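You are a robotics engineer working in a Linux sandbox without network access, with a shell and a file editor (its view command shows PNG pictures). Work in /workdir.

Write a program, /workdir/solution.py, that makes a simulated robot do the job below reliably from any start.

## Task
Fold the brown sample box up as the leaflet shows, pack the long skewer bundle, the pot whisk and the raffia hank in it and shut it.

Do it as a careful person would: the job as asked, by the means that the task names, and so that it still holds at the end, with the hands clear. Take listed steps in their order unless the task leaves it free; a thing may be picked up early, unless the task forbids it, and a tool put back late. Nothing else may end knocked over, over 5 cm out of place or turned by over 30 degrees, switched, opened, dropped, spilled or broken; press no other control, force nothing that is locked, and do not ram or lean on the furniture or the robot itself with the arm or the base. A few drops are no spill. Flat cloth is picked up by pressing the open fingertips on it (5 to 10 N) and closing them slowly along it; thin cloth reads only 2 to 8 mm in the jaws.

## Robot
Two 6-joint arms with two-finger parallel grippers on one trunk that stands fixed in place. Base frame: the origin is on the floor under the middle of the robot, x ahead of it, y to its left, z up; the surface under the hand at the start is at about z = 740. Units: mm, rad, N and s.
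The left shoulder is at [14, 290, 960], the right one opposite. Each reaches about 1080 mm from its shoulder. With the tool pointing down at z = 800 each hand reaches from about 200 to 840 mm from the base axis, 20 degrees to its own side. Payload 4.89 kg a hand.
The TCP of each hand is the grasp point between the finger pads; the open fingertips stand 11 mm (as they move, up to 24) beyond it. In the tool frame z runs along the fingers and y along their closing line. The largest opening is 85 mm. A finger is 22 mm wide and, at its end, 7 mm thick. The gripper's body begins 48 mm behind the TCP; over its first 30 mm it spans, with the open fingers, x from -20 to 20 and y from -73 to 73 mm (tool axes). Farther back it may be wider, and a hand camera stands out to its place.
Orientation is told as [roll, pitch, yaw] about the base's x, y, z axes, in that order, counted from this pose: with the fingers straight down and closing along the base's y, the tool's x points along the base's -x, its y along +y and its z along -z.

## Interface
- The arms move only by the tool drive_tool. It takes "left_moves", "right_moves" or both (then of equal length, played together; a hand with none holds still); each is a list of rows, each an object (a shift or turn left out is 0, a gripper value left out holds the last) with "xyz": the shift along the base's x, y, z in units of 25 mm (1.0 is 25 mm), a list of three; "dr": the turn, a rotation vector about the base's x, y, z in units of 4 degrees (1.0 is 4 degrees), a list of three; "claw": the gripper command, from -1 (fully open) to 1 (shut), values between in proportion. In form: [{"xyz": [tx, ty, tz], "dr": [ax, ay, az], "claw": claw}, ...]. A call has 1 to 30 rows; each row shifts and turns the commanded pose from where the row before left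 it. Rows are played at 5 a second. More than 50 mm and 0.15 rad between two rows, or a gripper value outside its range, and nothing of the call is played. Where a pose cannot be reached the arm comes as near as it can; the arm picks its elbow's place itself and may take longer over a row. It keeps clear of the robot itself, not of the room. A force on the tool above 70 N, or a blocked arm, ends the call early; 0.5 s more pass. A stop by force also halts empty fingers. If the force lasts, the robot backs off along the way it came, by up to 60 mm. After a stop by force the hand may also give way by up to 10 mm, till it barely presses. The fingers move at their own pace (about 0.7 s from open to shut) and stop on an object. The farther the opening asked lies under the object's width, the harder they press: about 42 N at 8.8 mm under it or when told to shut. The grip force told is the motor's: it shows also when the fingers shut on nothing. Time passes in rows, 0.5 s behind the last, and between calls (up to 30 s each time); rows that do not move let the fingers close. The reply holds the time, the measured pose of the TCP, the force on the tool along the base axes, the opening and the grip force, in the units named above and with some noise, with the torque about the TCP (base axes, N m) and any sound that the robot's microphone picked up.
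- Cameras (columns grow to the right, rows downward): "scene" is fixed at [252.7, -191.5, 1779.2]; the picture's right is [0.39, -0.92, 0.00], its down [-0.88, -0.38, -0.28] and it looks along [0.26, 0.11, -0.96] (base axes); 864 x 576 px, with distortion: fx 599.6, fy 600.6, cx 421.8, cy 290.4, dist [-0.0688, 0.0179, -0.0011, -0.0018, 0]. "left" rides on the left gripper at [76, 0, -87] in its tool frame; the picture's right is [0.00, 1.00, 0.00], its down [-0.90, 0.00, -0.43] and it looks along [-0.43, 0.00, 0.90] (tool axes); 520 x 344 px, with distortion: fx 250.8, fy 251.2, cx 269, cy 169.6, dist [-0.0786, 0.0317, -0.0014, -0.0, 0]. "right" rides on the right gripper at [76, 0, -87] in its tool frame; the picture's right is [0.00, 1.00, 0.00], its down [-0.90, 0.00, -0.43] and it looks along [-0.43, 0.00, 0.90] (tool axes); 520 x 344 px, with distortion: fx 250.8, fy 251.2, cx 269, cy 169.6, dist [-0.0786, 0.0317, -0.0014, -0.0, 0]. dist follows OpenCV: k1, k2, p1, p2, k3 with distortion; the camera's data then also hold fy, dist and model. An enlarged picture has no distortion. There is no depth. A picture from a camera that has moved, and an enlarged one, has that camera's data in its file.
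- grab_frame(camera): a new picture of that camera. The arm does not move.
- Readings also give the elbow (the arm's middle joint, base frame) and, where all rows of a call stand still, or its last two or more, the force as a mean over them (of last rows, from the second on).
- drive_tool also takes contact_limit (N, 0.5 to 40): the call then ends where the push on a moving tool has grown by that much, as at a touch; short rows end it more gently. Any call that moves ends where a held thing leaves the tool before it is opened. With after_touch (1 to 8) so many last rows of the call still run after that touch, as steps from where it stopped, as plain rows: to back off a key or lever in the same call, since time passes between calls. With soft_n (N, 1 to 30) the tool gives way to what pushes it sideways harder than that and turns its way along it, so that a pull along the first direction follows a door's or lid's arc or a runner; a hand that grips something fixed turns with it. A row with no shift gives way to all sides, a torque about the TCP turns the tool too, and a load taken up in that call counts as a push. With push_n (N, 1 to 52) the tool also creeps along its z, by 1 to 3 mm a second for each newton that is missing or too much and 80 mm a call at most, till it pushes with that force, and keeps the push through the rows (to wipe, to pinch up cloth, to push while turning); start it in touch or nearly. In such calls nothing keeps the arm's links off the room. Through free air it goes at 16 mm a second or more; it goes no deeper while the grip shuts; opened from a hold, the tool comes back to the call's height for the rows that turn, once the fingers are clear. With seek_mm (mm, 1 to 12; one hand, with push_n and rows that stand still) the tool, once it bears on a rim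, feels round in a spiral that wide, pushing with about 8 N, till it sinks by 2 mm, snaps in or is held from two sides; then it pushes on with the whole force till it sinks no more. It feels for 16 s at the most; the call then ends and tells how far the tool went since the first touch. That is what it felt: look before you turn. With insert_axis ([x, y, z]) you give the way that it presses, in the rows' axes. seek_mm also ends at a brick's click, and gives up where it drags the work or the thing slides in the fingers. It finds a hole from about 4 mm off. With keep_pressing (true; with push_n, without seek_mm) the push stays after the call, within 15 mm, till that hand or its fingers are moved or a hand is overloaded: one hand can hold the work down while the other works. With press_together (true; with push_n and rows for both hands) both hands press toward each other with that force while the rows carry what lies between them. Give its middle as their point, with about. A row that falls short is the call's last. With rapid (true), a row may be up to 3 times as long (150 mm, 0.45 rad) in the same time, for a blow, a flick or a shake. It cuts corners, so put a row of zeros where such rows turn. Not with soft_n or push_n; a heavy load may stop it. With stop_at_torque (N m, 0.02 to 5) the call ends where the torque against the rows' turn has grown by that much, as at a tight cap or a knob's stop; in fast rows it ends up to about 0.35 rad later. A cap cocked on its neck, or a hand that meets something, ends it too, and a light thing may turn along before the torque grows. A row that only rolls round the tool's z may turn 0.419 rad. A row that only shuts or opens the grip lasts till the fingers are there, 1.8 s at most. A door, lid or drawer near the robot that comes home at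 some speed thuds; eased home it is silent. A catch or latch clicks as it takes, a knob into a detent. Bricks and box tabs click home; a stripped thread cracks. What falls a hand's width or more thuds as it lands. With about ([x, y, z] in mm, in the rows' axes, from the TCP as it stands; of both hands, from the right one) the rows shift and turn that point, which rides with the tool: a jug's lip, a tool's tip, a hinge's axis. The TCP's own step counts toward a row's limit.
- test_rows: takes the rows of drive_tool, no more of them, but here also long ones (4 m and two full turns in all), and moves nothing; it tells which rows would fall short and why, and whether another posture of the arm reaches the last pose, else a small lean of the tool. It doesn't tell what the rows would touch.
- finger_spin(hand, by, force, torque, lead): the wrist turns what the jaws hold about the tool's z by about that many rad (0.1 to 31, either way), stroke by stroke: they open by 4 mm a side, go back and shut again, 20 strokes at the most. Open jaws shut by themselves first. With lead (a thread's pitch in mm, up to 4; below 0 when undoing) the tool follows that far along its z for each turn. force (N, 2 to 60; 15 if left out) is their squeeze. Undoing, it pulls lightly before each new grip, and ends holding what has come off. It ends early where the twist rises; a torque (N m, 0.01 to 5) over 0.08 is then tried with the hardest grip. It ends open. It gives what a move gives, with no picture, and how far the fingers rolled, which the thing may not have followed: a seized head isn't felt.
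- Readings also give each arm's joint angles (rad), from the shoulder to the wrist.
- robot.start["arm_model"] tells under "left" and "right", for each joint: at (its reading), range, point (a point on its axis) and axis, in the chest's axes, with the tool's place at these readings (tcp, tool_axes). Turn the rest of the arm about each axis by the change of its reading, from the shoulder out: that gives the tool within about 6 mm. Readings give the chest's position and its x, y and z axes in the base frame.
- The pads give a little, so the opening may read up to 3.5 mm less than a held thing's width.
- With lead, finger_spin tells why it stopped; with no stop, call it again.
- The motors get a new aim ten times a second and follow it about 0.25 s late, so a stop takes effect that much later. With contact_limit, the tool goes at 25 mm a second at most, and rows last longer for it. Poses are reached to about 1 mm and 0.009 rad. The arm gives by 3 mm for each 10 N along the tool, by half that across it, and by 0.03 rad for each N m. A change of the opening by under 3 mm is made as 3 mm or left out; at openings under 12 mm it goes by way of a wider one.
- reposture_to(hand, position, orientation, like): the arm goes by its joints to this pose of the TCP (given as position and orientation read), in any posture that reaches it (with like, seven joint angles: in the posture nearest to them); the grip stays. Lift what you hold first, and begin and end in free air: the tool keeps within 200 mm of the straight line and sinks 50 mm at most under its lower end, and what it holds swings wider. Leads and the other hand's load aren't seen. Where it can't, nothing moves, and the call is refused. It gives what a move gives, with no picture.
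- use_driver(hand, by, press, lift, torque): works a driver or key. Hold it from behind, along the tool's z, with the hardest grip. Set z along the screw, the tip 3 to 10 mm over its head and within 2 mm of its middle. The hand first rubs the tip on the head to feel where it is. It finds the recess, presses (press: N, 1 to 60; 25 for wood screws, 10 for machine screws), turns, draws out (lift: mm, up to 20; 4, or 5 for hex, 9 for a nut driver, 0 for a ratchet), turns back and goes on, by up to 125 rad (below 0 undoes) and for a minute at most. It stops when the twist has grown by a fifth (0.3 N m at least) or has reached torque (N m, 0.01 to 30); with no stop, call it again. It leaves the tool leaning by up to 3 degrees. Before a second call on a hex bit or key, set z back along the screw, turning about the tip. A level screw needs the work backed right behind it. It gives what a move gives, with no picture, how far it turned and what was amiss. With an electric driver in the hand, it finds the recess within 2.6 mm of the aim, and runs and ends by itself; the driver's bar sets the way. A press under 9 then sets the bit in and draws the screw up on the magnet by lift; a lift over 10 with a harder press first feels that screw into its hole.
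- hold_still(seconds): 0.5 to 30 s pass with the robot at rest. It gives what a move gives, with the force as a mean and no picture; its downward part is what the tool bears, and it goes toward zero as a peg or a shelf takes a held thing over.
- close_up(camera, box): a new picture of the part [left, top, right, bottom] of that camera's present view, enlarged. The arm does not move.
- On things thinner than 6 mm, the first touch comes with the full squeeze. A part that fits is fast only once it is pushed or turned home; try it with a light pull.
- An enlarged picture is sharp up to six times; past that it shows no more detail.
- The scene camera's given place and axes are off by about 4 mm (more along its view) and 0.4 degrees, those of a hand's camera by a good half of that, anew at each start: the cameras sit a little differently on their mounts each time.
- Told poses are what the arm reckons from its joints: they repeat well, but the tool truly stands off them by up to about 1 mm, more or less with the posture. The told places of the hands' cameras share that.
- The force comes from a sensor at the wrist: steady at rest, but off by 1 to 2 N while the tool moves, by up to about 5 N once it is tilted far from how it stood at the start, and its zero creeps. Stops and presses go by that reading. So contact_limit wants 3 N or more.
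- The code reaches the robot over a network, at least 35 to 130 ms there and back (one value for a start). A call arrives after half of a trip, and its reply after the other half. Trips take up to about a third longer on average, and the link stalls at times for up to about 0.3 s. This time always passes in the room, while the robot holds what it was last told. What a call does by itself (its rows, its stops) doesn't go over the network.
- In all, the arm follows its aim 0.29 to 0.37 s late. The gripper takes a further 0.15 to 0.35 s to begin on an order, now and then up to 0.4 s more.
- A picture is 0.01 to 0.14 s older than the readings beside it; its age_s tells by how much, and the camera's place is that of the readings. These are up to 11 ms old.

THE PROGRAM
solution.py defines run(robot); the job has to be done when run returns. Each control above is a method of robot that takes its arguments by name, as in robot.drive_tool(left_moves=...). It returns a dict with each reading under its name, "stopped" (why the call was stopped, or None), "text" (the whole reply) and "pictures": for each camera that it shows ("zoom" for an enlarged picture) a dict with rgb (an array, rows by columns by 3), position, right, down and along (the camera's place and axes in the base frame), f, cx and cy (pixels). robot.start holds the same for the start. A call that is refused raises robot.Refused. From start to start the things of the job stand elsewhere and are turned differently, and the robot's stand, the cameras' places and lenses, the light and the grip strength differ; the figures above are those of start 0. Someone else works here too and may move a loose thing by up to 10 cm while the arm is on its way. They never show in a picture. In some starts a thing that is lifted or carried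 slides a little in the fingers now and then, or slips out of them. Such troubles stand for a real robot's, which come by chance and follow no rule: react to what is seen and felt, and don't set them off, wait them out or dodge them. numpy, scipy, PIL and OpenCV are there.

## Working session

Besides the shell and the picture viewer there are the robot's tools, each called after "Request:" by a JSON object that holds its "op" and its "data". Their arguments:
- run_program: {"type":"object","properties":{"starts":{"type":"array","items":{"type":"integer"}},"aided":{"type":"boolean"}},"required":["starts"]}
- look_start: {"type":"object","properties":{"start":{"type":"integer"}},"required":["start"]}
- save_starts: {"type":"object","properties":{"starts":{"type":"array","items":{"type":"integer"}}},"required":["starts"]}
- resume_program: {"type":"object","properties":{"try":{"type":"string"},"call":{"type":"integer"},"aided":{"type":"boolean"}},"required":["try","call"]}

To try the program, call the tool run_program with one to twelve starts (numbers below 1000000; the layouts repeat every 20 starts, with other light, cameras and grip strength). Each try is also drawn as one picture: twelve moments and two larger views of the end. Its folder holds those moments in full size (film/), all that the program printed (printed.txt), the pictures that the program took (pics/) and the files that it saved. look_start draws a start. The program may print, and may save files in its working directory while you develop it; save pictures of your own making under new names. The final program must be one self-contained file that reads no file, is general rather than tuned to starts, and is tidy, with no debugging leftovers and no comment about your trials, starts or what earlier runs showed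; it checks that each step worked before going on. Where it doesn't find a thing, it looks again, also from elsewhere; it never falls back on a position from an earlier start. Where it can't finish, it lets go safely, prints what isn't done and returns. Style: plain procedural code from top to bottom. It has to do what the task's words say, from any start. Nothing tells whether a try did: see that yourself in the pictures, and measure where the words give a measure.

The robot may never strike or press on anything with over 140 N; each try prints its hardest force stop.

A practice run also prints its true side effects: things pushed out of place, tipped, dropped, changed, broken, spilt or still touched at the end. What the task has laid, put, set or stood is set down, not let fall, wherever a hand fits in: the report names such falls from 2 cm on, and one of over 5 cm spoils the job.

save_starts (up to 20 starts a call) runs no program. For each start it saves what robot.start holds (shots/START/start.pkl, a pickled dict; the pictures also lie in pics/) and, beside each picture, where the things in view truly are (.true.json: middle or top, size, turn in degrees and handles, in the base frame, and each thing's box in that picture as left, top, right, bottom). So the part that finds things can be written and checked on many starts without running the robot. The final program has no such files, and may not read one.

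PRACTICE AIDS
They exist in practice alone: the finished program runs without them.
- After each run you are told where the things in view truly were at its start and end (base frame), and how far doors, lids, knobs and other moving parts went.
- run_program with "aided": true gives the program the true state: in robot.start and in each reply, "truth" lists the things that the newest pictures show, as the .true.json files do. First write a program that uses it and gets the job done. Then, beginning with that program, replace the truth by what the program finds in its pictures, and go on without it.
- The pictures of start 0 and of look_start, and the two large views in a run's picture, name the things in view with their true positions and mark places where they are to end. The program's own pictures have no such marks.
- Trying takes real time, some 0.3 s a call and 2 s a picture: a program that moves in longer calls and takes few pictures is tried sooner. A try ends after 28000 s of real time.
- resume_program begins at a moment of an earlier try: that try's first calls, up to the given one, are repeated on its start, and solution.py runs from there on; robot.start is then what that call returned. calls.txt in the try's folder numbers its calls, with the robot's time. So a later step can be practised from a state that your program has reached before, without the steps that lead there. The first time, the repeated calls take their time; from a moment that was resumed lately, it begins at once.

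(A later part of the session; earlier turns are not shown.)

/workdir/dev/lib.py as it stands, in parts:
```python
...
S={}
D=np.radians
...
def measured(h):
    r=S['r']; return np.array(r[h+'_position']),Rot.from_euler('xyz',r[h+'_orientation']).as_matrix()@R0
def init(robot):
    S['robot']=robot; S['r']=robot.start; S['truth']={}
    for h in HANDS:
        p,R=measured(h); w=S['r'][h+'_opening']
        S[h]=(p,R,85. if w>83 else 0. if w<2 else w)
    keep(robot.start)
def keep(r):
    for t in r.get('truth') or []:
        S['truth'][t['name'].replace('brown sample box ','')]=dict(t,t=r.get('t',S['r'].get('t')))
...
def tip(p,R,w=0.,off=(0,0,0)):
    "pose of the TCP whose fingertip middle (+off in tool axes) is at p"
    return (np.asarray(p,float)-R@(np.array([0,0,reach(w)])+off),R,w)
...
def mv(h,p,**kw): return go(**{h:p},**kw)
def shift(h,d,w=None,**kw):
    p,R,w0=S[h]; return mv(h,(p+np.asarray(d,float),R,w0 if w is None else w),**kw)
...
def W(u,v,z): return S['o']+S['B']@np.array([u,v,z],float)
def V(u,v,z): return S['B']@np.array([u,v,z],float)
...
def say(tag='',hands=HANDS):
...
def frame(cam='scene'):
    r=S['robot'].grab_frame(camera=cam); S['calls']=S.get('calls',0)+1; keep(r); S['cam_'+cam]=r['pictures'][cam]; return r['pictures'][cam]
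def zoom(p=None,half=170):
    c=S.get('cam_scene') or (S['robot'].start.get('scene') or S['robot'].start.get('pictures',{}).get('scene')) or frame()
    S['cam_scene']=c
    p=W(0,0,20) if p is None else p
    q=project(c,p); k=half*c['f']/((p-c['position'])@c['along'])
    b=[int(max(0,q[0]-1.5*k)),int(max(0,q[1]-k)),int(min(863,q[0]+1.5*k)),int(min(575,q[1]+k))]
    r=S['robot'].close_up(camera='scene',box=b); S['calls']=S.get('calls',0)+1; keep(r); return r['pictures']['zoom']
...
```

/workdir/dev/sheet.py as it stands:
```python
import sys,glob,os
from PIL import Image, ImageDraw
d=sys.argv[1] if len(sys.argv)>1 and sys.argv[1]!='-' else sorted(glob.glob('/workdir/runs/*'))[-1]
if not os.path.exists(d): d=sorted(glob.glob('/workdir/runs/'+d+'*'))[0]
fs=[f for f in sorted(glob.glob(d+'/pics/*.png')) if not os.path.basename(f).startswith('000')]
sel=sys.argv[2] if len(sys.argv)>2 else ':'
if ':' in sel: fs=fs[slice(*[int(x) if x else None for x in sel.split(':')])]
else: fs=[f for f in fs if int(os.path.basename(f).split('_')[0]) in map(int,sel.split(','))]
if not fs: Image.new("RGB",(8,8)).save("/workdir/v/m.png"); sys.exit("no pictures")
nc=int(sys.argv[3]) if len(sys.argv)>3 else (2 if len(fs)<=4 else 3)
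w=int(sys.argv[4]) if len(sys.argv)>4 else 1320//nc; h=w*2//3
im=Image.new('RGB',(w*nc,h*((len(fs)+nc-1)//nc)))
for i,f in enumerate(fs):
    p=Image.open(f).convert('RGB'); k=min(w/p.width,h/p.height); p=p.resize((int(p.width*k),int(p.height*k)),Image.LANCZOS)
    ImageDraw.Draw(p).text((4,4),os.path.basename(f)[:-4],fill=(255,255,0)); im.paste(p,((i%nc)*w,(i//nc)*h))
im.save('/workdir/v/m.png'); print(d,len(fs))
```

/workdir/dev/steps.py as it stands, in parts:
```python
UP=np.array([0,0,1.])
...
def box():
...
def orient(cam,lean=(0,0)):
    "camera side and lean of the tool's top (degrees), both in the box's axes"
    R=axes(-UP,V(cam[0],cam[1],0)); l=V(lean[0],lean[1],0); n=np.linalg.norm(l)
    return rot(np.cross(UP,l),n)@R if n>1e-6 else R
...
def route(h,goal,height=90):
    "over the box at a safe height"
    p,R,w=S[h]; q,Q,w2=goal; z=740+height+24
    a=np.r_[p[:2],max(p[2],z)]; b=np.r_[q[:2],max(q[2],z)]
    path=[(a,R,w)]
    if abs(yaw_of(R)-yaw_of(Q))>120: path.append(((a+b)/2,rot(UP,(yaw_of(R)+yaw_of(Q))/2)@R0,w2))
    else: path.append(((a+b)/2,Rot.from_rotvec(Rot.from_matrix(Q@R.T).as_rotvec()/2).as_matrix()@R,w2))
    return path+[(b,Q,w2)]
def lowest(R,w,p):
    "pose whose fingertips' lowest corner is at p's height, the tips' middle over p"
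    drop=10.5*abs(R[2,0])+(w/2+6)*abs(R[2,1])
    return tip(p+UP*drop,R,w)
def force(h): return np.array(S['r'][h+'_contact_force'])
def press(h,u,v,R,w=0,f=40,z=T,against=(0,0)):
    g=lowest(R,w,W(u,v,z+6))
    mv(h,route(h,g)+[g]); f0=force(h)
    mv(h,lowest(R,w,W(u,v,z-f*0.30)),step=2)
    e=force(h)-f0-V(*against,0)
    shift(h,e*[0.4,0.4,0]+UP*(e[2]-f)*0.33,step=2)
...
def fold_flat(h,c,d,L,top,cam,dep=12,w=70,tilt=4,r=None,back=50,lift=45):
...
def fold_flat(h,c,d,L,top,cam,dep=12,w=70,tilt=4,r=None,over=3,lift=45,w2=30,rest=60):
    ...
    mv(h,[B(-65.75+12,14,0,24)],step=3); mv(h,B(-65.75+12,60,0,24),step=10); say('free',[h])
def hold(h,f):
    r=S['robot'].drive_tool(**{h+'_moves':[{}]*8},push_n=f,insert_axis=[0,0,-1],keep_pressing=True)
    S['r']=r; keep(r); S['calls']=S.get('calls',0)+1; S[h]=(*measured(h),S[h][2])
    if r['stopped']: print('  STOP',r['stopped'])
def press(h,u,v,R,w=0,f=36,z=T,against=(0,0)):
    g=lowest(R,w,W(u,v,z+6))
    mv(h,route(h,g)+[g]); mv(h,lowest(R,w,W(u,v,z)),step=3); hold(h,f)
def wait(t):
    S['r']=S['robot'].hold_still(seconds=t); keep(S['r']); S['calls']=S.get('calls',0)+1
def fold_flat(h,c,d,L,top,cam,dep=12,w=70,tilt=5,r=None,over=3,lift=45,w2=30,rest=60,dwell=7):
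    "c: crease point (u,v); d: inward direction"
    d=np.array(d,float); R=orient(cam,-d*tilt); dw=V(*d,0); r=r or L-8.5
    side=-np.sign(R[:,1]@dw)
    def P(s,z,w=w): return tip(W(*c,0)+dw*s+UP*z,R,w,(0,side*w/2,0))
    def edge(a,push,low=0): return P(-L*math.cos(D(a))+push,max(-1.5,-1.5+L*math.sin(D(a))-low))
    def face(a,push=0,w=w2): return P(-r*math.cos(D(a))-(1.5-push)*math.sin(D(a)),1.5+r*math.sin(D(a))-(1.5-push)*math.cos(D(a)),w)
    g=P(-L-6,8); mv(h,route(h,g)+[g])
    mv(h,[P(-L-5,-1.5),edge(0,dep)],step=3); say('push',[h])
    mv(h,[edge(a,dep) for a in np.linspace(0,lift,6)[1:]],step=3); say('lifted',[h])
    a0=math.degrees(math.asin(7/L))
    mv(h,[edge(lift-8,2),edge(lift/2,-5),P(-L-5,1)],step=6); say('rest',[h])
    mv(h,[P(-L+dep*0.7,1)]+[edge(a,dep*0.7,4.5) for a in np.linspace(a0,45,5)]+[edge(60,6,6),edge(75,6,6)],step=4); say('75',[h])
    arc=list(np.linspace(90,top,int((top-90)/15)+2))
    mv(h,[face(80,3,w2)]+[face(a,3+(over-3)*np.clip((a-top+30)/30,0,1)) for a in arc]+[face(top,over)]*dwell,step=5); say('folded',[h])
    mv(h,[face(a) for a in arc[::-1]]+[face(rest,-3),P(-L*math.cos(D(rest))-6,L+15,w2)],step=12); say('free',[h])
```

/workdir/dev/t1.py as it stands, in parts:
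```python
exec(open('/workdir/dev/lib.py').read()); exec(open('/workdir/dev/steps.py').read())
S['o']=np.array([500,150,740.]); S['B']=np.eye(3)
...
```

Request:
{"op": "run_program", "data": {"starts": [5,16,18,20], "aided": true}}

```text
start 5: the program ran to its end; ended at 43 s after 13 calls; force stops 0; side effects: sample box is still touched; picture: runs/026_start5/film.png
truly, at the start (base frame, mm): brown sample box middle [384.0, 174.0, 741.0], turned 4.0 degrees; long skewer bundle middle [452.0, -331.0, 755.0], turned -16.0 degrees; brown sample box inside top [384.0, 175.0, 743.0], turned 4.0 degrees; pot whisk middle [470.0, -274.0, 753.0], turned -16.0 degrees; raffia hank middle [486.0, -216.0, 753.0], turned -16.0 degrees; napkin middle [745.0, -300.0, 767.0], its own corners [[744.0, -337.0, 740.0], [794.0, -298.0, 741.0], [712.0, -174.0, 749.0], [644.0, -282.0, 740.0]], 22% lying open; brown sample box right side middle [514.0, 182.0, 741.0], turned to 0.0 degrees (shut 90.0, open 0.0); brown sample box right back ear middle [508.0, 269.0, 741.0], turned to 0.0 degrees (shut 90.0, open 0.0); leaflet middle [767.0, 43.0, 873.0], turned -91.0 degrees; brown sample box right front ear middle [519.0, 93.0, 741.0], turned to 0.0 degrees (shut 90.0, open 0.0); brown sample box right lid wing middle [494.0, 355.0, 741.0], turned to 0.0 degrees (shut 90.0, open 0.0); goods tray middle [469.0, -273.0, 746.0], turned -16.0 degrees; pink t-shirt middle [767.0, 401.0, 772.0], its own corners (two of the hem, then the upper outer ends) [[846.0, 405.0, 741.0], [774.0, 397.0, 741.0], [718.0, 499.0, 741.0], [822.0, 324.0, 741.0]], the middle of its top edge [683.0, 423.0, 745.0], 21% lying open; brown sample box back wall middle [378.0, 262.0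, 741.0], turned to -0.0 degrees (shut 90.0, open 0.0); brown sample box front wall middle [389.0, 85.0, 741.0], turned to -0.0 degrees (shut 90.0, open 0.0); brown sample box wall top middle [391.0, 63.0, 741.0], turned to -0.0 degrees (shut 90.0, open 0.0)
truly, at the end (base frame, mm): brown sample box middle [384.0, 174.0, 741.0], turned 4.0 degrees; brown sample box inside top [384.0, 176.0, 743.0], turned 4.0 degrees; pot whisk middle [470.0, -274.0, 753.0], turned -16.0 degrees; raffia hank middle [486.0, -216.0, 753.0], turned -16.0 degrees; brown sample box right side middle [494.0, 181.0, 761.0], turned to 93.6 degrees (shut 90.0, open 0.0); brown sample box front wall middle [389.0, 86.0, 742.0], turned to 0.0 degrees (shut 90.0, open 0.0); brown sample box left side middle [253.0, 166.0, 741.0], turned to 0.0 degrees (shut 90.0, open 0.0); brown sample box right front ear middle [515.0, 100.0, 761.0], turned to -43.6 degrees (shut 90.0, open 0.0); brown sample box right back ear middle [504.0, 264.0, 761.0], turned to -43.6 degrees (shut 90.0, open 0.0); brown sample box wall top middle [391.0, 64.0, 742.0], turned to -0.0 degrees (shut 90.0, open 0.0); brown sample box left front ear middle [259.0, 77.0, 742.0], turned to 0.0 degrees (shut 90.0, open 0.0); brown sample box back wall middle [378.0, 262.0, 741.0], turned to 0.0 degrees (shut 90.0, open 0.0); brown sample box inner wall middle [392.0, 42.0, 742.0], turned to -0.0 degrees (shut 90.0, open 0.0); brown sample box left back ear middle [248.0, 253.0, 742.0], turned to 0.0 degrees (shut 90.0, open 0.0); brown sample box right lid wing middle [493.0, 356.0, 742.0], turned to 0.0 degrees (shut 90.0, open 0.0); brown sample box lid middle [373.0, 345.0, 742.0], turned to -0.0 degrees (shut 90.0, open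 0.0)
truly, parts that move: brown sample box right side turns from 90 (shut) to 0 (open) degrees: 0 at the start, 0 to 160.6 on the way, 93.6 at the end; brown sample box right back ear turns from 90 (shut) to 0 (open) degrees: 0 at the start, -78.9 to 0 on the way, -43.6 at the end; brown sample box right front ear turns from 90 (shut) to 0 (open) degrees: 0 at the start, -78.9 to 0 on the way, -43.6 at the end; brown sample box right lid wing turns from 90 (shut) to 0 (open) degrees: 0 at the start, 0 to 0 on the way, 0 at the end; brown sample box back wall turns from 90 (shut) to 0 (open) degrees: -0 at the start, -0 to -0 on the way, 0 at the end; brown sample box front wall turns from 90 (shut) to 0 (open) degrees: -0 at the start, -0 to -0 on the way, 0 at the end; brown sample box wall top turns from 90 (shut) to 0 (open) degrees: -0 at the start, -0 to -0 on the way, -0 at the end; brown sample box lid flap turns from 90 (shut) to 0 (open) degrees: 0 at the start, 0 to 0 on the way, 0 at the end
[5] held: R(-43.9,-8.1,7.1) F(-7.0,-5.0,34.6) w0 |384,174,4 
[7] push: L(111.2,0.1,3.6) F(20.4,-0.1,0.5) w74 e(8,1,2) |384,174,4 RS=4
[8] lifted: L(96.6,0.6,31.6) F(10.4,2.4,6.4) w72 e(4,1,3) |383,174,4 RS=53
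[9] rest: L(120.5,0.1,3.8) F(-0.1,0.0,0.1) w70 |384,174,4 RS=24
[10] 75: L(81.9,0.2,31.7) F(3.6,-1.1,-2.4) w71 |384,174,4 RS=81
[12] folded: L(71.6,0.4,10.4) F(8.8,1.2,19.8) w33 e(6,1,8) |384,174,4 RS=161 RFE=-79 RBE=-79
[13] free: L(122.2,-0.0,54.9) F(-0.4,-0.2,0.2) w30 |384,174,4 RS=94 RFE=-44 RBE=-44

start 16: the program ran to its end; ended at 43 s after 13 calls; force stops 0; side effects: sample box is still touched; picture: runs/026_start16/film.png
truly, at the start (base frame, mm): brown sample box middle [438.0, 25.0, 741.0], turned -3.0 degrees; long skewer bundle middle [415.0, -248.0, 755.0], turned -106.0 degrees; brown sample box inside top [438.0, 27.0, 743.0], turned -3.0 degrees; pot whisk middle [473.0, -265.0, 753.0], turned -106.0 degrees; raffia hank middle [531.0, -280.0, 753.0], turned -106.0 degrees; napkin middle [745.0, -300.0, 767.0], its own corners [[744.0, -337.0, 740.0], [794.0, -298.0, 741.0], [712.0, -174.0, 749.0], [644.0, -282.0, 740.0]], 22% lying open; brown sample box right side middle [569.0, 19.0, 741.0], turned to 0.0 degrees (shut 90.0, open 0.0); brown sample box right back ear middle [572.0, 106.0, 741.0], turned to 0.0 degrees (shut 90.0, open 0.0); leaflet middle [790.0, 65.0, 873.0], turned -84.0 degrees; brown sample box right front ear middle [564.0, -70.0, 741.0], turned to 0.0 degrees (shut 90.0, open 0.0); goods tray middle [473.0, -264.0, 746.0], turned -106.0 degrees; brown sample box back wall middle [442.0, 113.0, 741.0], turned to -0.0 degrees (shut 90.0, open 0.0); brown sample box front wall middle [434.0, -63.0, 741.0], turned to -0.0 degrees (shut 90.0, open 0.0); brown sample box right lid wing middle [567.0, 193.0, 741.0], turned to 0.0 degrees (shut 90.0, open 0.0); brown sample box wall top middle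 [433.0, -86.0, 741.0], turned to -0.0 degrees (shut 90.0, open 0.0); brown sample box inner wall middle [432.0, -107.0, 741.0], turned to 0.0 degrees (shut 90.0, open 0.0)
truly, at the end (base frame, mm): brown sample box middle [437.0, 25.0, 741.0], turned -3.0 degrees; long skewer bundle middle [415.0, -248.0, 755.0], turned -106.0 degrees; brown sample box inside top [437.0, 27.0, 743.0], turned -3.0 degrees; pot whisk middle [473.0, -265.0, 753.0], turned -106.0 degrees; raffia hank middle [531.0, -280.0, 753.0], turned -106.0 degrees; brown sample box right side middle [548.0, 21.0, 761.0], turned to 93.5 degrees (shut 90.0, open 0.0); brown sample box front wall middle [433.0, -63.0, 741.0], turned to 0.0 degrees (shut 90.0, open 0.0); brown sample box left side middle [307.0, 31.0, 741.0], turned to 0.0 degrees (shut 90.0, open 0.0); brown sample box right front ear middle [560.0, -63.0, 761.0], turned to -43.6 degrees (shut 90.0, open 0.0); brown sample box right back ear middle [566.0, 101.0, 761.0], turned to -43.6 degrees (shut 90.0, open 0.0); brown sample box wall top middle [432.0, -85.0, 742.0], turned to -0.0 degrees (shut 90.0, open 0.0); brown sample box left front ear middle [303.0, -58.0, 742.0], turned to 0.0 degrees (shut 90.0, open 0.0); brown sample box back wall middle [441.0, 114.0, 741.0], turned to 0.0 degrees (shut 90.0, open 0.0); brown sample box inner wall middle [432.0, -107.0, 742.0], turned to -0.0 degrees (shut 90.0, open 0.0); brown sample box left back ear middle [311.0, 119.0, 742.0], turned to 0.0 degrees (shut 90.0, open 0.0); brown sample box right lid wing middle [566.0, 194.0, 742.0], turned to 0.0 degrees (shut 90.0, open 0.0)
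truly, parts that move: brown sample box right side turns from 90 (shut) to 0 (open) degrees: 0 at the start, 0 to 160.6 on the way, 93.5 at the end; brown sample box right back ear turns from 90 (shut) to 0 (open) degrees: 0 at the start, -78.8 to 0 on the way, -43.6 at the end; brown sample box right front ear turns from 90 (shut) to 0 (open) degrees: 0 at the start, -78.9 to 0 on the way, -43.6 at the end; brown sample box back wall turns from 90 (shut) to 0 (open) degrees: -0 at the start, -0 to -0 on the way, 0 at the end; brown sample box front wall turns from 90 (shut) to 0 (open) degrees: -0 at the start, -0 to -0 on the way, 0 at the end; brown sample box right lid wing turns from 90 (shut) to 0 (open) degrees: 0 at the start, 0 to 0 on the way, 0 at the end; brown sample box wall top turns from 90 (shut) to 0 (open) degrees: -0 at the start, -0 to -0 on the way, -0 at the end; brown sample box inner wall turns from 90 (shut) to 0 (open) degrees: 0 at the start, 0 to 0 on the way, -0 at the end
[5] held: R(-45.1,-7.1,7.3) F(-6.1,-1.9,35.5) w0 |438,25,-3 
[7] push: L(111.1,0.6,4.5) F(23.5,-0.1,0.6) w73 e(8,0,3) |437,25,-3 RS=4
[8] lifted: L(96.3,0.4,32.3) F(12.0,3.5,7.0) w72 e(4,0,4) |437,25,-2 RS=53
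[9] rest: L(119.4,-0.4,4.3) F(-0.1,-0.4,0.2) w70 |437,25,-2 RS=24
[10] 75: L(80.8,-0.3,31.6) F(4.2,0.4,-2.3) w70 |437,25,-3 RS=83
[12] folded: L(70.6,-0.2,11.8) F(7.3,1.3,20.1) w32 e(5,-0,10) |437,25,-3 RS=161 RFE=-79 RBE=-79
[13] free: L(121.5,0.3,55.1) F(0.5,0.1,-0.1) w30 |437,25,-3 RS=94 RFE=-44 RBE=-44

start 18: the program ran to its end; ended at 43 s after 13 calls; force stops 0; side effects: sample box is still touched; picture: runs/026_start18/film.png
truly, at the start (base frame, mm): brown sample box middle [403.0, 112.0, 741.0], turned -18.0 degrees; long skewer bundle middle [410.0, -217.0, 755.0], turned -126.0 degrees; brown sample box inside top [404.0, 113.0, 743.0], turned -18.0 degrees; pot whisk middle [458.0, -253.0, 753.0], turned -126.0 degrees; raffia hank middle [507.0, -287.0, 753.0], turned -126.0 degrees; napkin middle [745.0, -350.0, 767.0], its own corners [[744.0, -387.0, 740.0], [794.0, -348.0, 741.0], [712.0, -224.0, 749.0], [644.0, -332.0, 740.0]], 22% lying open; brown sample box right back ear middle [554.0, 154.0, 741.0], turned to 0.0 degrees (shut 90.0, open 0.0); brown sample box right lid wing middle [573.0, 239.0, 741.0], turned to 0.0 degrees (shut 90.0, open 0.0); leaflet middle [771.0, 16.0, 873.0], turned -94.0 degrees; brown sample box right side middle [527.0, 71.0, 741.0], turned to 0.0 degrees (shut 90.0, open 0.0); brown sample box lid middle [457.0, 274.0, 741.0], turned to 0.0 degrees (shut 90.0, open 0.0); brown sample box back wall middle [431.0, 196.0, 741.0], turned to -0.0 degrees (shut 90.0, open 0.0); brown sample box lid flap middle [482.0, 349.0, 741.0], turned to 0.0 degrees (shut 90.0, open 0.0); pink t-shirt middle [767.0, 351.0, 772.0], its own corners (two of the hem, then the upper outer ends) [[846.0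, 355.0, 741.0], [774.0, 347.0, 741.0], [718.0, 449.0, 741.0], [822.0, 274.0, 741.0]], the middle of its top edge [683.0, 373.0, 745.0], 21% lying open; goods tray middle [458.0, -252.0, 746.0], turned -126.0 degrees; brown sample box right front ear middle [499.0, -14.0, 741.0], turned to 0.0 degrees (shut 90.0, open 0.0)
truly, at the end (base frame, mm): brown sample box middle [403.0, 113.0, 741.0], turned -18.0 degrees; long skewer bundle middle [410.0, -217.0, 755.0], turned -126.0 degrees; brown sample box inside top [403.0, 114.0, 743.0], turned -18.0 degrees; pot whisk middle [458.0, -253.0, 753.0], turned -126.0 degrees; raffia hank middle [507.0, -287.0, 753.0], turned -126.0 degrees; brown sample box right side middle [508.0, 78.0, 761.0], turned to 93.1 degrees (shut 90.0, open 0.0); brown sample box front wall middle [375.0, 29.0, 741.0], turned to 0.0 degrees (shut 90.0, open 0.0); brown sample box left side middle [279.0, 153.0, 741.0], turned to 0.0 degrees (shut 90.0, open 0.0); brown sample box right back ear middle [547.0, 151.0, 761.0], turned to -42.8 degrees (shut 90.0, open 0.0); brown sample box right front ear middle [497.0, -6.0, 761.0], turned to -42.8 degrees (shut 90.0, open 0.0); brown sample box wall top middle [368.0, 7.0, 742.0], turned to -0.0 degrees (shut 90.0, open 0.0); brown sample box left front ear middle [251.0, 69.0, 742.0], turned to 0.0 degrees (shut 90.0, open 0.0); brown sample box back wall middle [430.0, 196.0, 741.0], turned to 0.0 degrees (shut 90.0, open 0.0); brown sample box inner wall middle [361.0, -13.0, 742.0], turned to -0.0 degrees (shut 90.0, open 0.0); brown sample box left back ear middle [306.0, 236.0, 742.0], turned to 0.0 degrees (shut 90.0, open 0.0); brown sample box right lid wing middle [572.0, 240.0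, 742.0], turned to 0.0 degrees (shut 90.0, open 0.0)
truly, parts that move: brown sample box right back ear turns from 90 (shut) to 0 (open) degrees: 0 at the start, -77.9 to 0 on the way, -42.8 at the end; brown sample box right lid wing turns from 90 (shut) to 0 (open) degrees: 0 at the start, 0 to 0 on the way, 0 at the end; brown sample box right side turns from 90 (shut) to 0 (open) degrees: 0 at the start, 0 to 160.3 on the way, 93.1 at the end; brown sample box lid turns from 90 (shut) to 0 (open) degrees: 0 at the start, 0 to 0 on the way, -0 at the end; brown sample box back wall turns from 90 (shut) to 0 (open) degrees: -0 at the start, -0 to -0 on the way, 0 at the end; brown sample box lid flap turns from 90 (shut) to 0 (open) degrees: 0 at the start, 0 to 0 on the way, -0 at the end; brown sample box right front ear turns from 90 (shut) to 0 (open) degrees: 0 at the start, -77.9 to 0 on the way, -42.8 at the end; brown sample box left lid wing turns from 90 (shut) to 0 (open) degrees: 0 at the start, 0 to 0 on the way, 0 at the end
[5] held: R(-45.2,-9.0,7.4) F(-2.6,-5.6,35.6) w0 |403,112,-18 
[7] push: L(110.0,1.3,4.5) F(20.1,1.3,0.3) w74 e(7,-1,3) |403,112,-18 RS=5
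[8] lifted: L(96.3,1.4,32.1) F(9.1,2.8,3.9) w73 e(5,-0,4) |403,112,-18 RS=53
[9] rest: L(120.8,0.7,4.8) F(-0.2,0.3,0.4) w70 |403,112,-18 RS=23
[10] 75: L(81.0,0.4,32.2) F(3.8,-0.7,-2.9) w71 |403,112,-18 RS=81
[12] folded: L(70.5,0.7,10.9) F(7.1,1.5,18.0) w33 e(5,-1,9) |403,113,-18 RS=160 RFE=-78 RBE=-78
[13] free: L(122.4,0.4,55.6) F(-0.3,0.1,-0.2) w30 |403,113,-18 RS=93 RFE=-43 RBE=-43

start 20: the program ran to its end; ended at 43 s after 13 calls; force stops 0; side effects: sample box is still touched; picture: runs/026_start20/film.png
truly, at the start (base frame, mm): brown sample box middle [534.0, 144.0, 741.0], turned 2.0 degrees; long skewer bundle middle [497.0, -311.0, 755.0], turned 41.0 degrees; brown sample box inside top [534.0, 145.0, 743.0], turned 2.0 degrees; pot whisk middle [459.0, -264.0, 753.0], turned 41.0 degrees; raffia hank middle [419.0, -220.0, 753.0], turned 41.0 degrees; brown sample box right side middle [664.0, 148.0, 741.0], turned to 0.0 degrees (shut 90.0, open 0.0); brown sample box right back ear middle [661.0, 236.0, 741.0], turned to 0.0 degrees (shut 90.0, open 0.0); brown sample box back wall middle [531.0, 232.0, 741.0], turned to -0.0 degrees (shut 90.0, open 0.0); brown sample box right front ear middle [667.0, 59.0, 741.0], turned to 0.0 degrees (shut 90.0, open 0.0); leaflet middle [829.0, 49.0, 873.0], turned -92.0 degrees; brown sample box front wall middle [537.0, 55.0, 741.0], turned to -0.0 degrees (shut 90.0, open 0.0); brown sample box right lid wing middle [649.0, 321.0, 741.0], turned to 0.0 degrees (shut 90.0, open 0.0); brown sample box wall top middle [538.0, 33.0, 741.0], turned to -0.0 degrees (shut 90.0, open 0.0); brown sample box lid middle [528.0, 315.0, 741.0], turned to 0.0 degrees (shut 90.0, open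 0.0); brown sample box inner wall middle [538.0, 11.0, 741.0], turned to 0.0 degrees (shut 90.0, open 0.0); brown sample box left side middle [403.0, 139.0, 741.0], turned to 0.0 degrees (shut 90.0, open 0.0)
truly, at the end (base frame, mm): brown sample box middle [534.0, 144.0, 741.0], turned 2.0 degrees; brown sample box inside top [534.0, 146.0, 743.0], turned 2.0 degrees; pot whisk middle [459.0, -264.0, 753.0], turned 41.0 degrees; raffia hank middle [419.0, -220.0, 753.0], turned 41.0 degrees; brown sample box right side middle [644.0, 148.0, 761.0], turned to 93.4 degrees (shut 90.0, open 0.0); brown sample box front wall middle [537.0, 56.0, 741.0], turned to 0.0 degrees (shut 90.0, open 0.0); brown sample box left side middle [403.0, 139.0, 741.0], turned to 0.0 degrees (shut 90.0, open 0.0); brown sample box right back ear middle [656.0, 230.0, 761.0], turned to -43.4 degrees (shut 90.0, open 0.0); brown sample box right front ear middle [663.0, 66.0, 761.0], turned to -43.4 degrees (shut 90.0, open 0.0); brown sample box wall top middle [538.0, 34.0, 742.0], turned to -0.0 degrees (shut 90.0, open 0.0); brown sample box left front ear middle [407.0, 50.0, 742.0], turned to 0.0 degrees (shut 90.0, open 0.0); brown sample box back wall middle [530.0, 232.0, 741.0], turned to 0.0 degrees (shut 90.0, open 0.0); brown sample box inner wall middle [539.0, 12.0, 742.0], turned to -0.0 degrees (shut 90.0, open 0.0); brown sample box left back ear middle [400.0, 227.0, 742.0], turned to 0.0 degrees (shut 90.0, open 0.0); leaflet middle [829.0, 49.0, 873.0], turned -92.0 degrees; brown sample box right lid wing middle [648.0, 322.0, 742.0], turned to 0.0 degrees (shut 90.0, open 0.0)
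truly, parts that move: brown sample box right side turns from 90 (shut) to 0 (open) degrees: 0 at the start, 0 to 160.5 on the way, 93.4 at the end; brown sample box right back ear turns from 90 (shut) to 0 (open) degrees: 0 at the start, -78.6 to 0 on the way, -43.4 at the end; brown sample box back wall turns from 90 (shut) to 0 (open) degrees: -0 at the start, -0 to -0 on the way, 0 at the end; brown sample box right front ear turns from 90 (shut) to 0 (open) degrees: 0 at the start, -78.6 to 0 on the way, -43.4 at the end; brown sample box front wall turns from 90 (shut) to 0 (open) degrees: -0 at the start, -0 to -0 on the way, 0 at the end; brown sample box right lid wing turns from 90 (shut) to 0 (open) degrees: 0 at the start, 0 to 0 on the way, 0 at the end; brown sample box wall top turns from 90 (shut) to 0 (open) degrees: -0 at the start, -0 to -0 on the way, -0 at the end; brown sample box lid turns from 90 (shut) to 0 (open) degrees: 0 at the start, 0 to 0 on the way, -0 at the end
[5] held: R(-45.0,-7.7,7.0) F(-10.3,-3.7,37.0) w0 |534,144,2 
[7] push: L(111.5,0.0,4.1) F(24.1,-0.4,0.1) w74 e(8,0,3) |533,144,2 RS=5
[8] lifted: L(96.1,0.1,32.3) F(11.7,1.7,7.1) w72 e(4,0,4) |533,144,2 RS=55
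[9] rest: L(119.9,-0.5,3.9) F(0.3,0.1,-0.3) w70 |533,144,2 RS=25
[10] 75: L(81.2,0.2,31.3) F(3.7,-0.0,-2.8) w71 |534,144,2 RS=83
[12] folded: L(70.8,-0.3,10.7) F(8.0,0.6,18.1) w32 e(5,-0,9) |534,144,2 RS=160 RFE=-79 RBE=-79
[13] free: L(122.9,0.6,53.7) F(0.1,-0.2,-0.3) w30 |534,144,2 RS=93 RFE=-43 RBE=-43
```

```bash
cd /workdir
python3 - <<'EOF'
s=open('/workdir/dev/steps.py').read()
head=s[:s.index('def press(')]
new='''
def hold(h,f):
    r=S['robot'].drive_tool(**{h+'_moves':[{}]*8},push_n=f,insert_axis=[0,0,-1],keep_pressing=True)
    S['r']=r; keep(r); S['calls']=S.get('calls',0)+1; S[h]=(*measured(h),S[h][2])
    if r['stopped']: print('  STOP',r['stopped'])
def press(h,u,v,R,w=0,f=36,z=T):
    g=lowest(R,w,W(u,v,z+6))
    mv(h,route(h,g)+[g]); mv(h,lowest(R,w,W(u,v,z)),step=3); hold(h,f)
def unpress(h):
    shift(h,UP*24,step=6); S[h]=(*measured(h),S[h][2])
def wait(t):
    S['r']=S['robot'].hold_still(seconds=t); keep(S['r']); S['calls']=S.get('calls',0)+1
def aside(h,y=170):
    p=W(0,0,150)+[-30,y*(1 if h=='left' else -1)*1.6,0]
    return route(h,tip(p,S[h][1],S[h][2]))
def toe(c,d,cam,tilt=5):
    d=np.array(d,float); R=orient(cam,-d*tilt); dw=V(*d,0); side=-np.sign(R[:,1]@dw)
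    return lambda s,z,w=70: tip(W(*c,0)+dw*s+UP*z,R,w,(0,side*w/2,0))
def lift_flat(h,P,L,dep=12,lift=45):
    def edge(a,push,low=0): return P(-L*math.cos(D(a))+push,max(-1.5,-1.5+L*math.sin(D(a))-low))
    g=P(-L-6,8); mv(h,route(h,g)+[g])
    mv(h,[P(-L-5,-1.5),edge(0,dep)],step=3); say('push',[h])
    mv(h,[edge(a,dep) for a in np.linspace(0,lift,6)[1:]],step=3); say('lifted',[h])
    a0=math.degrees(math.asin(7/L))
    mv(h,[edge(lift-8,2),edge(lift/2,-5),P(-L-5,1)],step=6)
    mv(h,[P(-L+dep*0.7,1)]+[edge(a,dep*0.7,4.5) for a in np.linspace(a0,45,5)]+[edge(60,6,6),edge(75,6,6)],step=4); say('75',[h])
def fold_on(h,P,L,top,over=3,dwell=25,rest=70,w2=30,r=None):
    r=r or L-8.5
    def face(a,push=0,w=w2): return P(-r*math.cos(D(a))-(1.5-push)*math.sin(D(a)),1.5+r*math.sin(D(a))-(1.5-push)*math.cos(D(a)),w)
    arc=list(np.linspace(90,top,int((top-90)/15)+2))
    mv(h,[face(80,3)]+[face(a,3+(over-3)*np.clip((a-top+30)/30,0,1)) for a in arc]+[face(top,over)]*dwell,step=5); say('folded',[h])
    mv(h,[face(a) for a in arc[::-1]]+[face(rest,-3),P(-L*math.cos(D(rest))-6,L+15,w2)],step=12); say('free',[h])
def fold_ear(h,su,sv,cam,zt=13,pinch=7):
    "the inner finger sweeps the ear round, then the jaws pinch it to the wall"
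    R=orient(cam); side=np.sign(R[:,1]@V(-su,0,0))
    def P(i,b,w=60,z=zt): return tip(W(su*(111.5-i),sv*(65.8-b),z),R,w,(0,side*w/2,0))
    g=P(-42,4); mv(h,route(h,g)+[g])
    mv(h,[P(-34,-16),P(-20,-30),P(-6,-33),P(10,-30),P(22,-18),P(26,0),P(24,14,50),P(18,24,40)],step=8)
    mv(h,[P(11,26,22),P(1.5+pinch/2,26,pinch)],step=3); say('pinched',[h])
    mv(h,[P(12,26,24),P(12,26,24,55)],step=10); say('free',[h])
def roll_front(h,u=0):
    P=toe((u,-69),(0,1),(-1,0)); lift_flat(h,P,81.5,11,30)
    def over(a,r=31): return P(1.5+r*math.sin(D(a))-1.5*math.cos(D(a)),39.7+r*math.cos(D(a))+1.5*math.sin(D(a)),30)
    mv(h,[over(-10,34),over(15)],step=6); say('over15',[h])
    for a in (40,65,90,105,120):
        mv(h,over(a),step=5); say(f'over{a}',[h])
    wait(3)
    mv(h,[over(90),over(60,33),over(30,40),P(-25,95,30)],step=10); say('set',[h])
    def A(v,z,lean,w): return tip(W(u,v,z),orient((-1,0),(0,-lean)),w,(0,-w/2,0))
    mv(h,[A(-115,80,40,64),A(-108,24,40,64)],step=20); say('before',[h])
    mv(h,[A(-85,24,40,64),A(-70,27,40,64)],step=6); say('FW up',[h])
    for z,lean,w in ((27,32,42),(24,18,36),(18,8,28),(14,0,18),(14,0,13),(14,0,8),(14,0,0)):
        mv(h,[A(-70.5,z,lean,w)]*3,step=3); say(f'z{z} w{w}',[h])
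    mv(h,[A(-78,14,0,24)],step=3); mv(h,A(-78,60,0,24),step=10); say('free',[h])
'''
open('/workdir/dev/steps.py','w').write(head+new)
EOF
cat > solution.py <<'EOF'
exec(open('/workdir/dev/lib.py').read()); exec(open('/workdir/dev/steps.py').read())
def run(robot):
    init(robot); box()
    mv('left',aside('left',120)); unpress('right'); su=-1
    box(); press('right',-su*45,-8,orient((0,-1),(0,-28)))
    P=toe((su*111.5,0),(-su,0),(0,1)); lift_flat('left',P,38.3); fold_on('left',P,38.3,162,12)
    mv('left',aside('left',120)); unpress('right'); mv('right',aside('right',120))
    box(); press('left',0,45,orient((0,1),(0,28)))
    for su in (-1,1):
        box(); fold_ear('right',su,-1,(0,-1))
    box(); roll_front('right')
    mv('right',aside('right')); say('end'); zoom()
EOF
```

```text
(no output)
```

Request:
{"op": "resume_program", "data": {"try": "026_start20", "call": 13, "aided": true}}

```text
start 20: the program ran to its end; ended at 176 s after 55 calls; force stops 0; side effects: sample box is still touched; picture: runs/027_start20/film.png
truly, at the start (base frame, mm): brown sample box middle [534.0, 144.0, 741.0], turned 2.0 degrees; long skewer bundle middle [497.0, -311.0, 755.0], turned 41.0 degrees; brown sample box inside top [534.0, 145.0, 743.0], turned 2.0 degrees; pot whisk middle [459.0, -264.0, 753.0], turned 41.0 degrees; raffia hank middle [419.0, -220.0, 753.0], turned 41.0 degrees; brown sample box right side middle [664.0, 148.0, 741.0], turned to 0.0 degrees (shut 90.0, open 0.0); brown sample box right back ear middle [661.0, 236.0, 741.0], turned to 0.0 degrees (shut 90.0, open 0.0); brown sample box back wall middle [531.0, 232.0, 741.0], turned to -0.0 degrees (shut 90.0, open 0.0); brown sample box right front ear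 middle [667.0, 59.0, 741.0], turned to 0.0 degrees (shut 90.0, open 0.0); leaflet middle [829.0, 49.0, 873.0], turned -92.0 degrees; brown sample box front wall middle [537.0, 55.0, 741.0], turned to -0.0 degrees (shut 90.0, open 0.0); brown sample box right lid wing middle [649.0, 321.0, 741.0], turned to 0.0 degrees (shut 90.0, open 0.0); brown sample box wall top middle [538.0, 33.0, 741.0], turned to -0.0 degrees (shut 90.0, open 0.0); brown sample box lid middle [528.0, 315.0, 741.0], turned to 0.0 degrees (shut 90.0, open 0.0); brown sample box inner wall middle [538.0, 11.0, 741.0], turned to 0.0 degrees (shut 90.0, open 0.0); brown sample box left side middle [403.0, 139.0, 741.0], turned to 0.0 degrees (shut 90.0, open 0.0)
truly, at the end (base frame, mm): brown sample box middle [547.0, 156.0, 741.0], turned 12.0 degrees; long skewer bundle middle [497.0, -311.0, 755.0], turned 41.0 degrees; brown sample box inside top [547.0, 158.0, 743.0], turned 12.0 degrees; pot whisk middle [459.0, -264.0, 753.0], turned 41.0 degrees; raffia hank middle [419.0, -220.0, 753.0], turned 41.0 degrees; brown sample box back wall middle [529.0, 242.0, 742.0], turned to 0.0 degrees (shut 90.0, open 0.0); brown sample box left side middle [436.0, 133.0, 761.0], turned to 83.0 degrees (shut 90.0, open 0.0); brown sample box right side middle [659.0, 180.0, 760.0], turned to 81.1 degrees (shut 90.0, open 0.0); brown sample box lid middle [512.0, 324.0, 742.0], turned to -0.0 degrees (shut 90.0, open 0.0); brown sample box left back ear middle [404.0, 209.0, 758.0], turned to -43.8 degrees (shut 90.0, open 0.0); brown sample box right back ear middle [657.0, 262.0, 758.0], turned to -43.1 degrees (shut 90.0, open 0.0); brown sample box front wall middle [565.0, 70.0, 743.0], turned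 to 3.3 degrees (shut 90.0, open 0.0); brown sample box left front ear middle [472.0, 73.0, 763.0], turned to 91.0 degrees (shut 90.0, open 0.0); brown sample box right front ear middle [656.0, 99.0, 763.0], turned to 58.8 degrees (shut 90.0, open 0.0); brown sample box wall top middle [570.0, 48.0, 745.0], turned to 17.1 degrees (shut 90.0, open 0.0); brown sample box left lid wing middle [393.0, 301.0, 742.0], turned to 0.0 degrees (shut 90.0, open 0.0)
truly, parts that move: brown sample box right side turns from 90 (shut) to 0 (open) degrees: 0 at the start, 0 to 160.5 on the way, 81.1 at the end; brown sample box right back ear turns from 90 (shut) to 0 (open) degrees: 0 at the start, -78.6 to 0 on the way, -43.1 at the end; brown sample box back wall turns from 90 (shut) to 0 (open) degrees: -0 at the start, -0 to 0.1 on the way, 0 at the end; brown sample box right front ear turns from 90 (shut) to 0 (open) degrees: 0 at the start, -78.6 to 114.4 on the way, 58.8 at the end; brown sample box front wall turns from 90 (shut) to 0 (open) degrees: -0 at the start, -0 to 12.8 on the way, 3.3 at the end; brown sample box right lid wing turns from 90 (shut) to 0 (open) degrees: 0 at the start, 0 to 0 on the way, 0 at the end; brown sample box wall top turns from 90 (shut) to 0 (open) degrees: -0 at the start, -0 to 23.1 on the way, 17.1 at the end; brown sample box lid turns from 90 (shut) to 0 (open) degrees: 0 at the start, -0.1 to 0 on the way, -0 at the end
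W=13 WT=23 IW=14
[33] 75: R(-0.8,-50.0,75.3) F(0.2,-1.2,0.1) w71 |547,157,12 LS=83 RS=81 LFE=91 RFE=59 LBE=-44 RBE=-43 FW=3 WT=17 IW=-1
[34] over15: R(-1.2,-46.7,72.0) F(-0.5,-0.6,0.3) w30 |547,157,12 LS=83 RS=81 LFE=91 RFE=59 LBE=-44 RBE=-43 FW=3 WT=17 IW=-1
[35] over40: R(-0.6,-34.7,65.9) F(-0.1,-0.3,0.3) w30 |547,157,12 LS=83 RS=81 LFE=91 RFE=59 LBE=-44 RBE=-43 FW=3 WT=17 IW=-1
  hands gap 12 box/coup
[36] over65: R(-1.3,-25.7,55.9) F(-0.2,-0.5,1.2) w30 |547,157,12 LS=83 RS=81 LFE=91 RFE=59 LBE=-44 RBE=-43 FW=3 WT=17 IW=-1
  hands gap 3 box/coup
[37] over90: R(-0.9,-21.8,43.2) F(-0.8,-0.4,1.3) w30 |547,157,12 LS=83 RS=81 LFE=91 RFE=59 LBE=-44 RBE=-43 FW=3 WT=17 IW=-1
  hands gap 1 box/coup
[38] over105: R(-1.1,-23.0,35.3) F(-0.5,-0.1,0.9) w30 |547,157,12 LS=83 RS=81 LFE=91 RFE=59 LBE=-44 RBE=-43 FW=3 WT=17 IW=-1
  hands gap 1 box/coup
[39] over120: R(-0.7,-25.5,27.1) F(0.0,0.2,1.0) w30 |547,157,12 LS=83 RS=81 LFE=91 RFE=59 LBE=-44 RBE=-43 FW=3 WT=17 IW=-1
  hands gap 2 box/coup
[41] set: R(-0.8,-79.3,97.0) F(0.3,0.3,0.2) w30 |547,156,12 LS=83 RS=81 LFE=91 RFE=59 LBE=-44 RBE=-43 FW=3 WT=17 IW=-1
[42] before: R(-0.3,-83.6,45.2) F(-1.4,-0.5,1.7) w65 |547,156,12 LS=83 RS=81 LFE=91 RFE=59 LBE=-44 RBE=-43 FW=3 WT=17 IW=-1
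[43] FW up: R(-0.0,-46.0,48.6) F(-1.0,-0.1,1.0) w65 |547,156,12 LS=83 RS=81 LFE=91 RFE=59 LBE=-44 RBE=-43 FW=3 WT=17 IW=-1
[44] z27 w42: R(-0.5,-53.1,39.4) F(-1.5,0.6,1.4) w42 |547,156,12 LS=83 RS=81 LFE=91 RFE=59 LBE=-44 RBE=-43 FW=3 WT=17 IW=-1
[45] z24 w36: R(-0.5,-53.3,30.8) F(-0.5,0.2,0.7) w36 |547,156,12 LS=83 RS=81 LFE=91 RFE=59 LBE=-44 RBE=-43 FW=3 WT=17 IW=-1
[46] z18 w28: R(-0.5,-56.5,21.1) F(-0.6,-0.4,0.6) w28 |547,156,12 LS=83 RS=81 LFE=91 RFE=59 LBE=-44 RBE=-43 FW=3 WT=17 IW=-1
[47] z14 w18: R(-0.5,-61.6,14.3) F(-0.1,0.2,1.0) w18 |547,156,12 LS=83 RS=81 LFE=91 RFE=59 LBE=-44 RBE=-43 FW=3 WT=17 IW=-1
[48] z14 w13: R(-0.7,-63.9,15.0) F(0.3,0.6,0.8) w13 |547,156,12 LS=83 RS=81 LFE=91 RFE=59 LBE=-44 RBE=-43 FW=3 WT=17 IW=-1
[49] z14 w8: R(-0.5,-67.1,14.6) F(-0.2,0.5,0.5) w8 |547,156,12 LS=83 RS=81 LFE=91 RFE=59 LBE=-44 RBE=-43 FW=3 WT=17 IW=-1
[50] z14 w0: R(-0.6,-70.7,15.0) F(0.6,0.6,0.7) w0 |547,156,12 LS=83 RS=81 LFE=91 RFE=59 LBE=-44 RBE=-43 FW=3 WT=17 IW=-1
[52] free: R(-0.3,-66.4,60.3) F(-0.0,-0.6,0.1) w24 |547,156,12 LS=83 RS=81 LFE=91 RFE=59 LBE=-44 RBE=-43 FW=3 WT=17 IW=-1
[53] end: L(-3.2,32.4,6.5) F(0.3,4.5,34.3) w0 R(-86.5,-260.3,150.5) F(-0.1,0.2,0.0) w24 |547,156,12 LS=83 RS=81 LFE=91 RFE=59 LBE=-44 RBE=-43 FW=3 WT=17
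```

```bash
cd /workdir; python3 dev/sheet.py - -1: 1 900; head -18 $(ls -d runs/* | tail -1)/printed.txt | cut -c1-170
```

```text
/workdir/runs/027_start20 1
[7] push: L(-108.9,-0.5,1.3) F(-15.3,0.1,5.7) w72 e(-6,-1,-0) |537,144,2 RS=93 RFE=-43 RBE=-43
[8] lifted: L(-96.2,-0.1,28.2) F(-12.0,2.7,5.2) w72 e(-4,-0,-0) |539,144,2 LS=45 RS=93 RFE=-43 RBE=-43
[10] 75: L(-82.5,-0.7,31.3) F(-3.8,1.8,-1.2) w71 |539,144,2 LS=74 RS=93 RFE=-43 RBE=-43
[12] folded: L(-68.0,-1.3,9.8) F(-9.1,1.5,23.1) w32 e(-3,-1,8) |539,144,2 LS=161 RS=93 LFE=-79 RFE=-43 LBE=-79 RBE=-43
[13] free: L(-117.0,-0.9,53.3) F(-0.1,0.5,-0.9) w30 |539,144,2 LS=94 RS=93 LFE=-44 RFE=-43 LBE=-44 RBE=-43
[22] pinched: R(-109.2,-40.9,13.6) F(3.6,-0.6,0.4) w8 |537,144,2 LS=88 RS=93 LFE=172 LBE=-44 RBE=-43
[23] free: R(-112.4,-39.9,55.7) F(0.1,-0.5,-0.4) w24 |537,144,2 LS=83 RS=93 LFE=91 LBE=-44 RBE=-43
[26] pinched: R(109.9,-39.9,13.5) F(0.7,-2.1,-0.3) w7 |547,159,12 LS=83 RS=90 LFE=91 RFE=114 LBE=-44 RBE=-43
[27] free: R(111.8,-40.0,55.9) F(0.1,-0.6,-0.2) w24 |547,159,12 LS=83 RS=81 LFE=91 RFE=59 LBE=-44 RBE=-43
[29] push: R(0.5,-113.2,1.2) F(1.2,-21.8,2.2) w74 e(2,-8,-0) |547,158,12 LS=83 RS=81 LFE=91 RFE=59 LBE=-44 RBE=-43
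[30] lifted: R(0.2,-97.1,43.0) F(-0.3,-10.3,3.5) w72 |547,158,12 LS=83 RS=81 LFE=91 RFE=59 LBE=-44 RBE=-43 FW=13 WT=23 IW=14
[33] 75: R(-0.8,-50.0,75.3) F(0.2,-1.2,0.1) w71 |547,157,12 LS=83 RS=81 LFE=91 RFE=59 LBE=-44 RBE=-43 FW=3 WT=17 IW=-1
[34] over15: R(-1.2,-46.7,72.0) F(-0.5,-0.6,0.3) w30 |547,157,12 LS=83 RS=81 LFE=91 RFE=59 LBE=-44 RBE=-43 FW=3 WT=17 IW=-1
[35] over40: R(-0.6,-34.7,65.9) F(-0.1,-0.3,0.3) w30 |547,157,12 LS=83 RS=81 LFE=91 RFE=59 LBE=-44 RBE=-43 FW=3 WT=17 IW=-1
  hands gap 12 box/coup
[36] over65: R(-1.3,-25.7,55.9) F(-0.2,-0.5,1.2) w30 |547,157,12 LS=83 RS=81 LFE=91 RFE=59 LBE=-44 RBE=-43 FW=3 WT=17 IW=-1
  hands gap 3 box/coup
[37] over90: R(-0.9,-21.8,43.2) F(-0.8,-0.4,1.3) w30 |547,157,12 LS=83 RS=81 LFE=91 RFE=59 LBE=-44 RBE=-43 FW=3 WT=17 IW=-1
```

View /workdir/v/m.png

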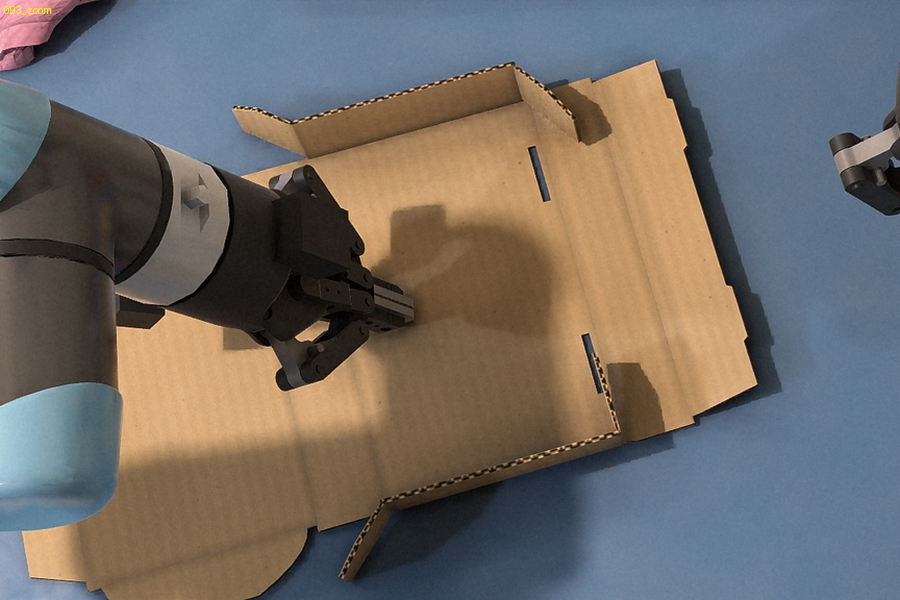

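```bash
cd /workdir
python3 - <<'EOF'
s=open('/workdir/dev/steps.py').read()
a=s.index('def fold_ear'); b=s.index('def roll_front')
new='''def fold_ear(h,su,sv,cam,zt=13,pinch=7):
    "the inner finger sweeps the ear round, then the jaws pinch it to the wall"
    R=orient(cam); side=np.sign(R[:,1]@V(-su,0,0))
    def P(i,b,w=50,z=zt): return tip(W(su*(111.5-i),sv*(65.8-b),z),R,w,(0,side*w/2,0))
    g=P(-42,4); mv(h,route(h,g)+[g])
    mv(h,[P(-34,-16),P(-20,-30),P(-6,-33),P(10,-30),P(22,-20,40),P(26,-8,33),P(26,0,31)],step=7); say('swept',[h])
    mv(h,[P(25,10,27),P(20,22,22),P(12,26,14),P(pinch-1.5,26,pinch)],step=3); say('pinched',[h])
    mv(h,[P(14,26,16),P(22,20,24),P(26,8,28),P(26,-8,31),P(26,-18,34)],step=5); say('let go',[h]); mv(h,P(26,-18,34,55),step=10); say('free',[h])
'''
open('/workdir/dev/steps.py','w').write(s[:a]+new+s[b:])
EOF
cat > solution.py <<'EOF'
exec(open('/workdir/dev/lib.py').read()); exec(open('/workdir/dev/steps.py').read())
def run(robot):
    init(robot); frame(); box()
    for su in (1,-1):
        if su<0: box(); press('right',-su*45,-8,orient((0,-1),(0,-28)))
        P=toe((su*111.5,0),(-su,0),(0,1)); lift_flat('left',P,38.3); fold_on('left',P,38.3,162,12,dwell=10)
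        mv('left',aside('left',120)); unpress('right')
    mv('right',aside('right',120))
    box(); press('left',0,54,orient((0,1),(0,28)))
    for su in (-1,1):
        box(); fold_ear('right',su,-1,(0,-1))
    if abs(S['truth']['right front ear']['now']-94)>8: return
    box(); roll_front('right')
    mv('right',aside('right')); say('end'); zoom()
EOF
```

```text
(no output)
```

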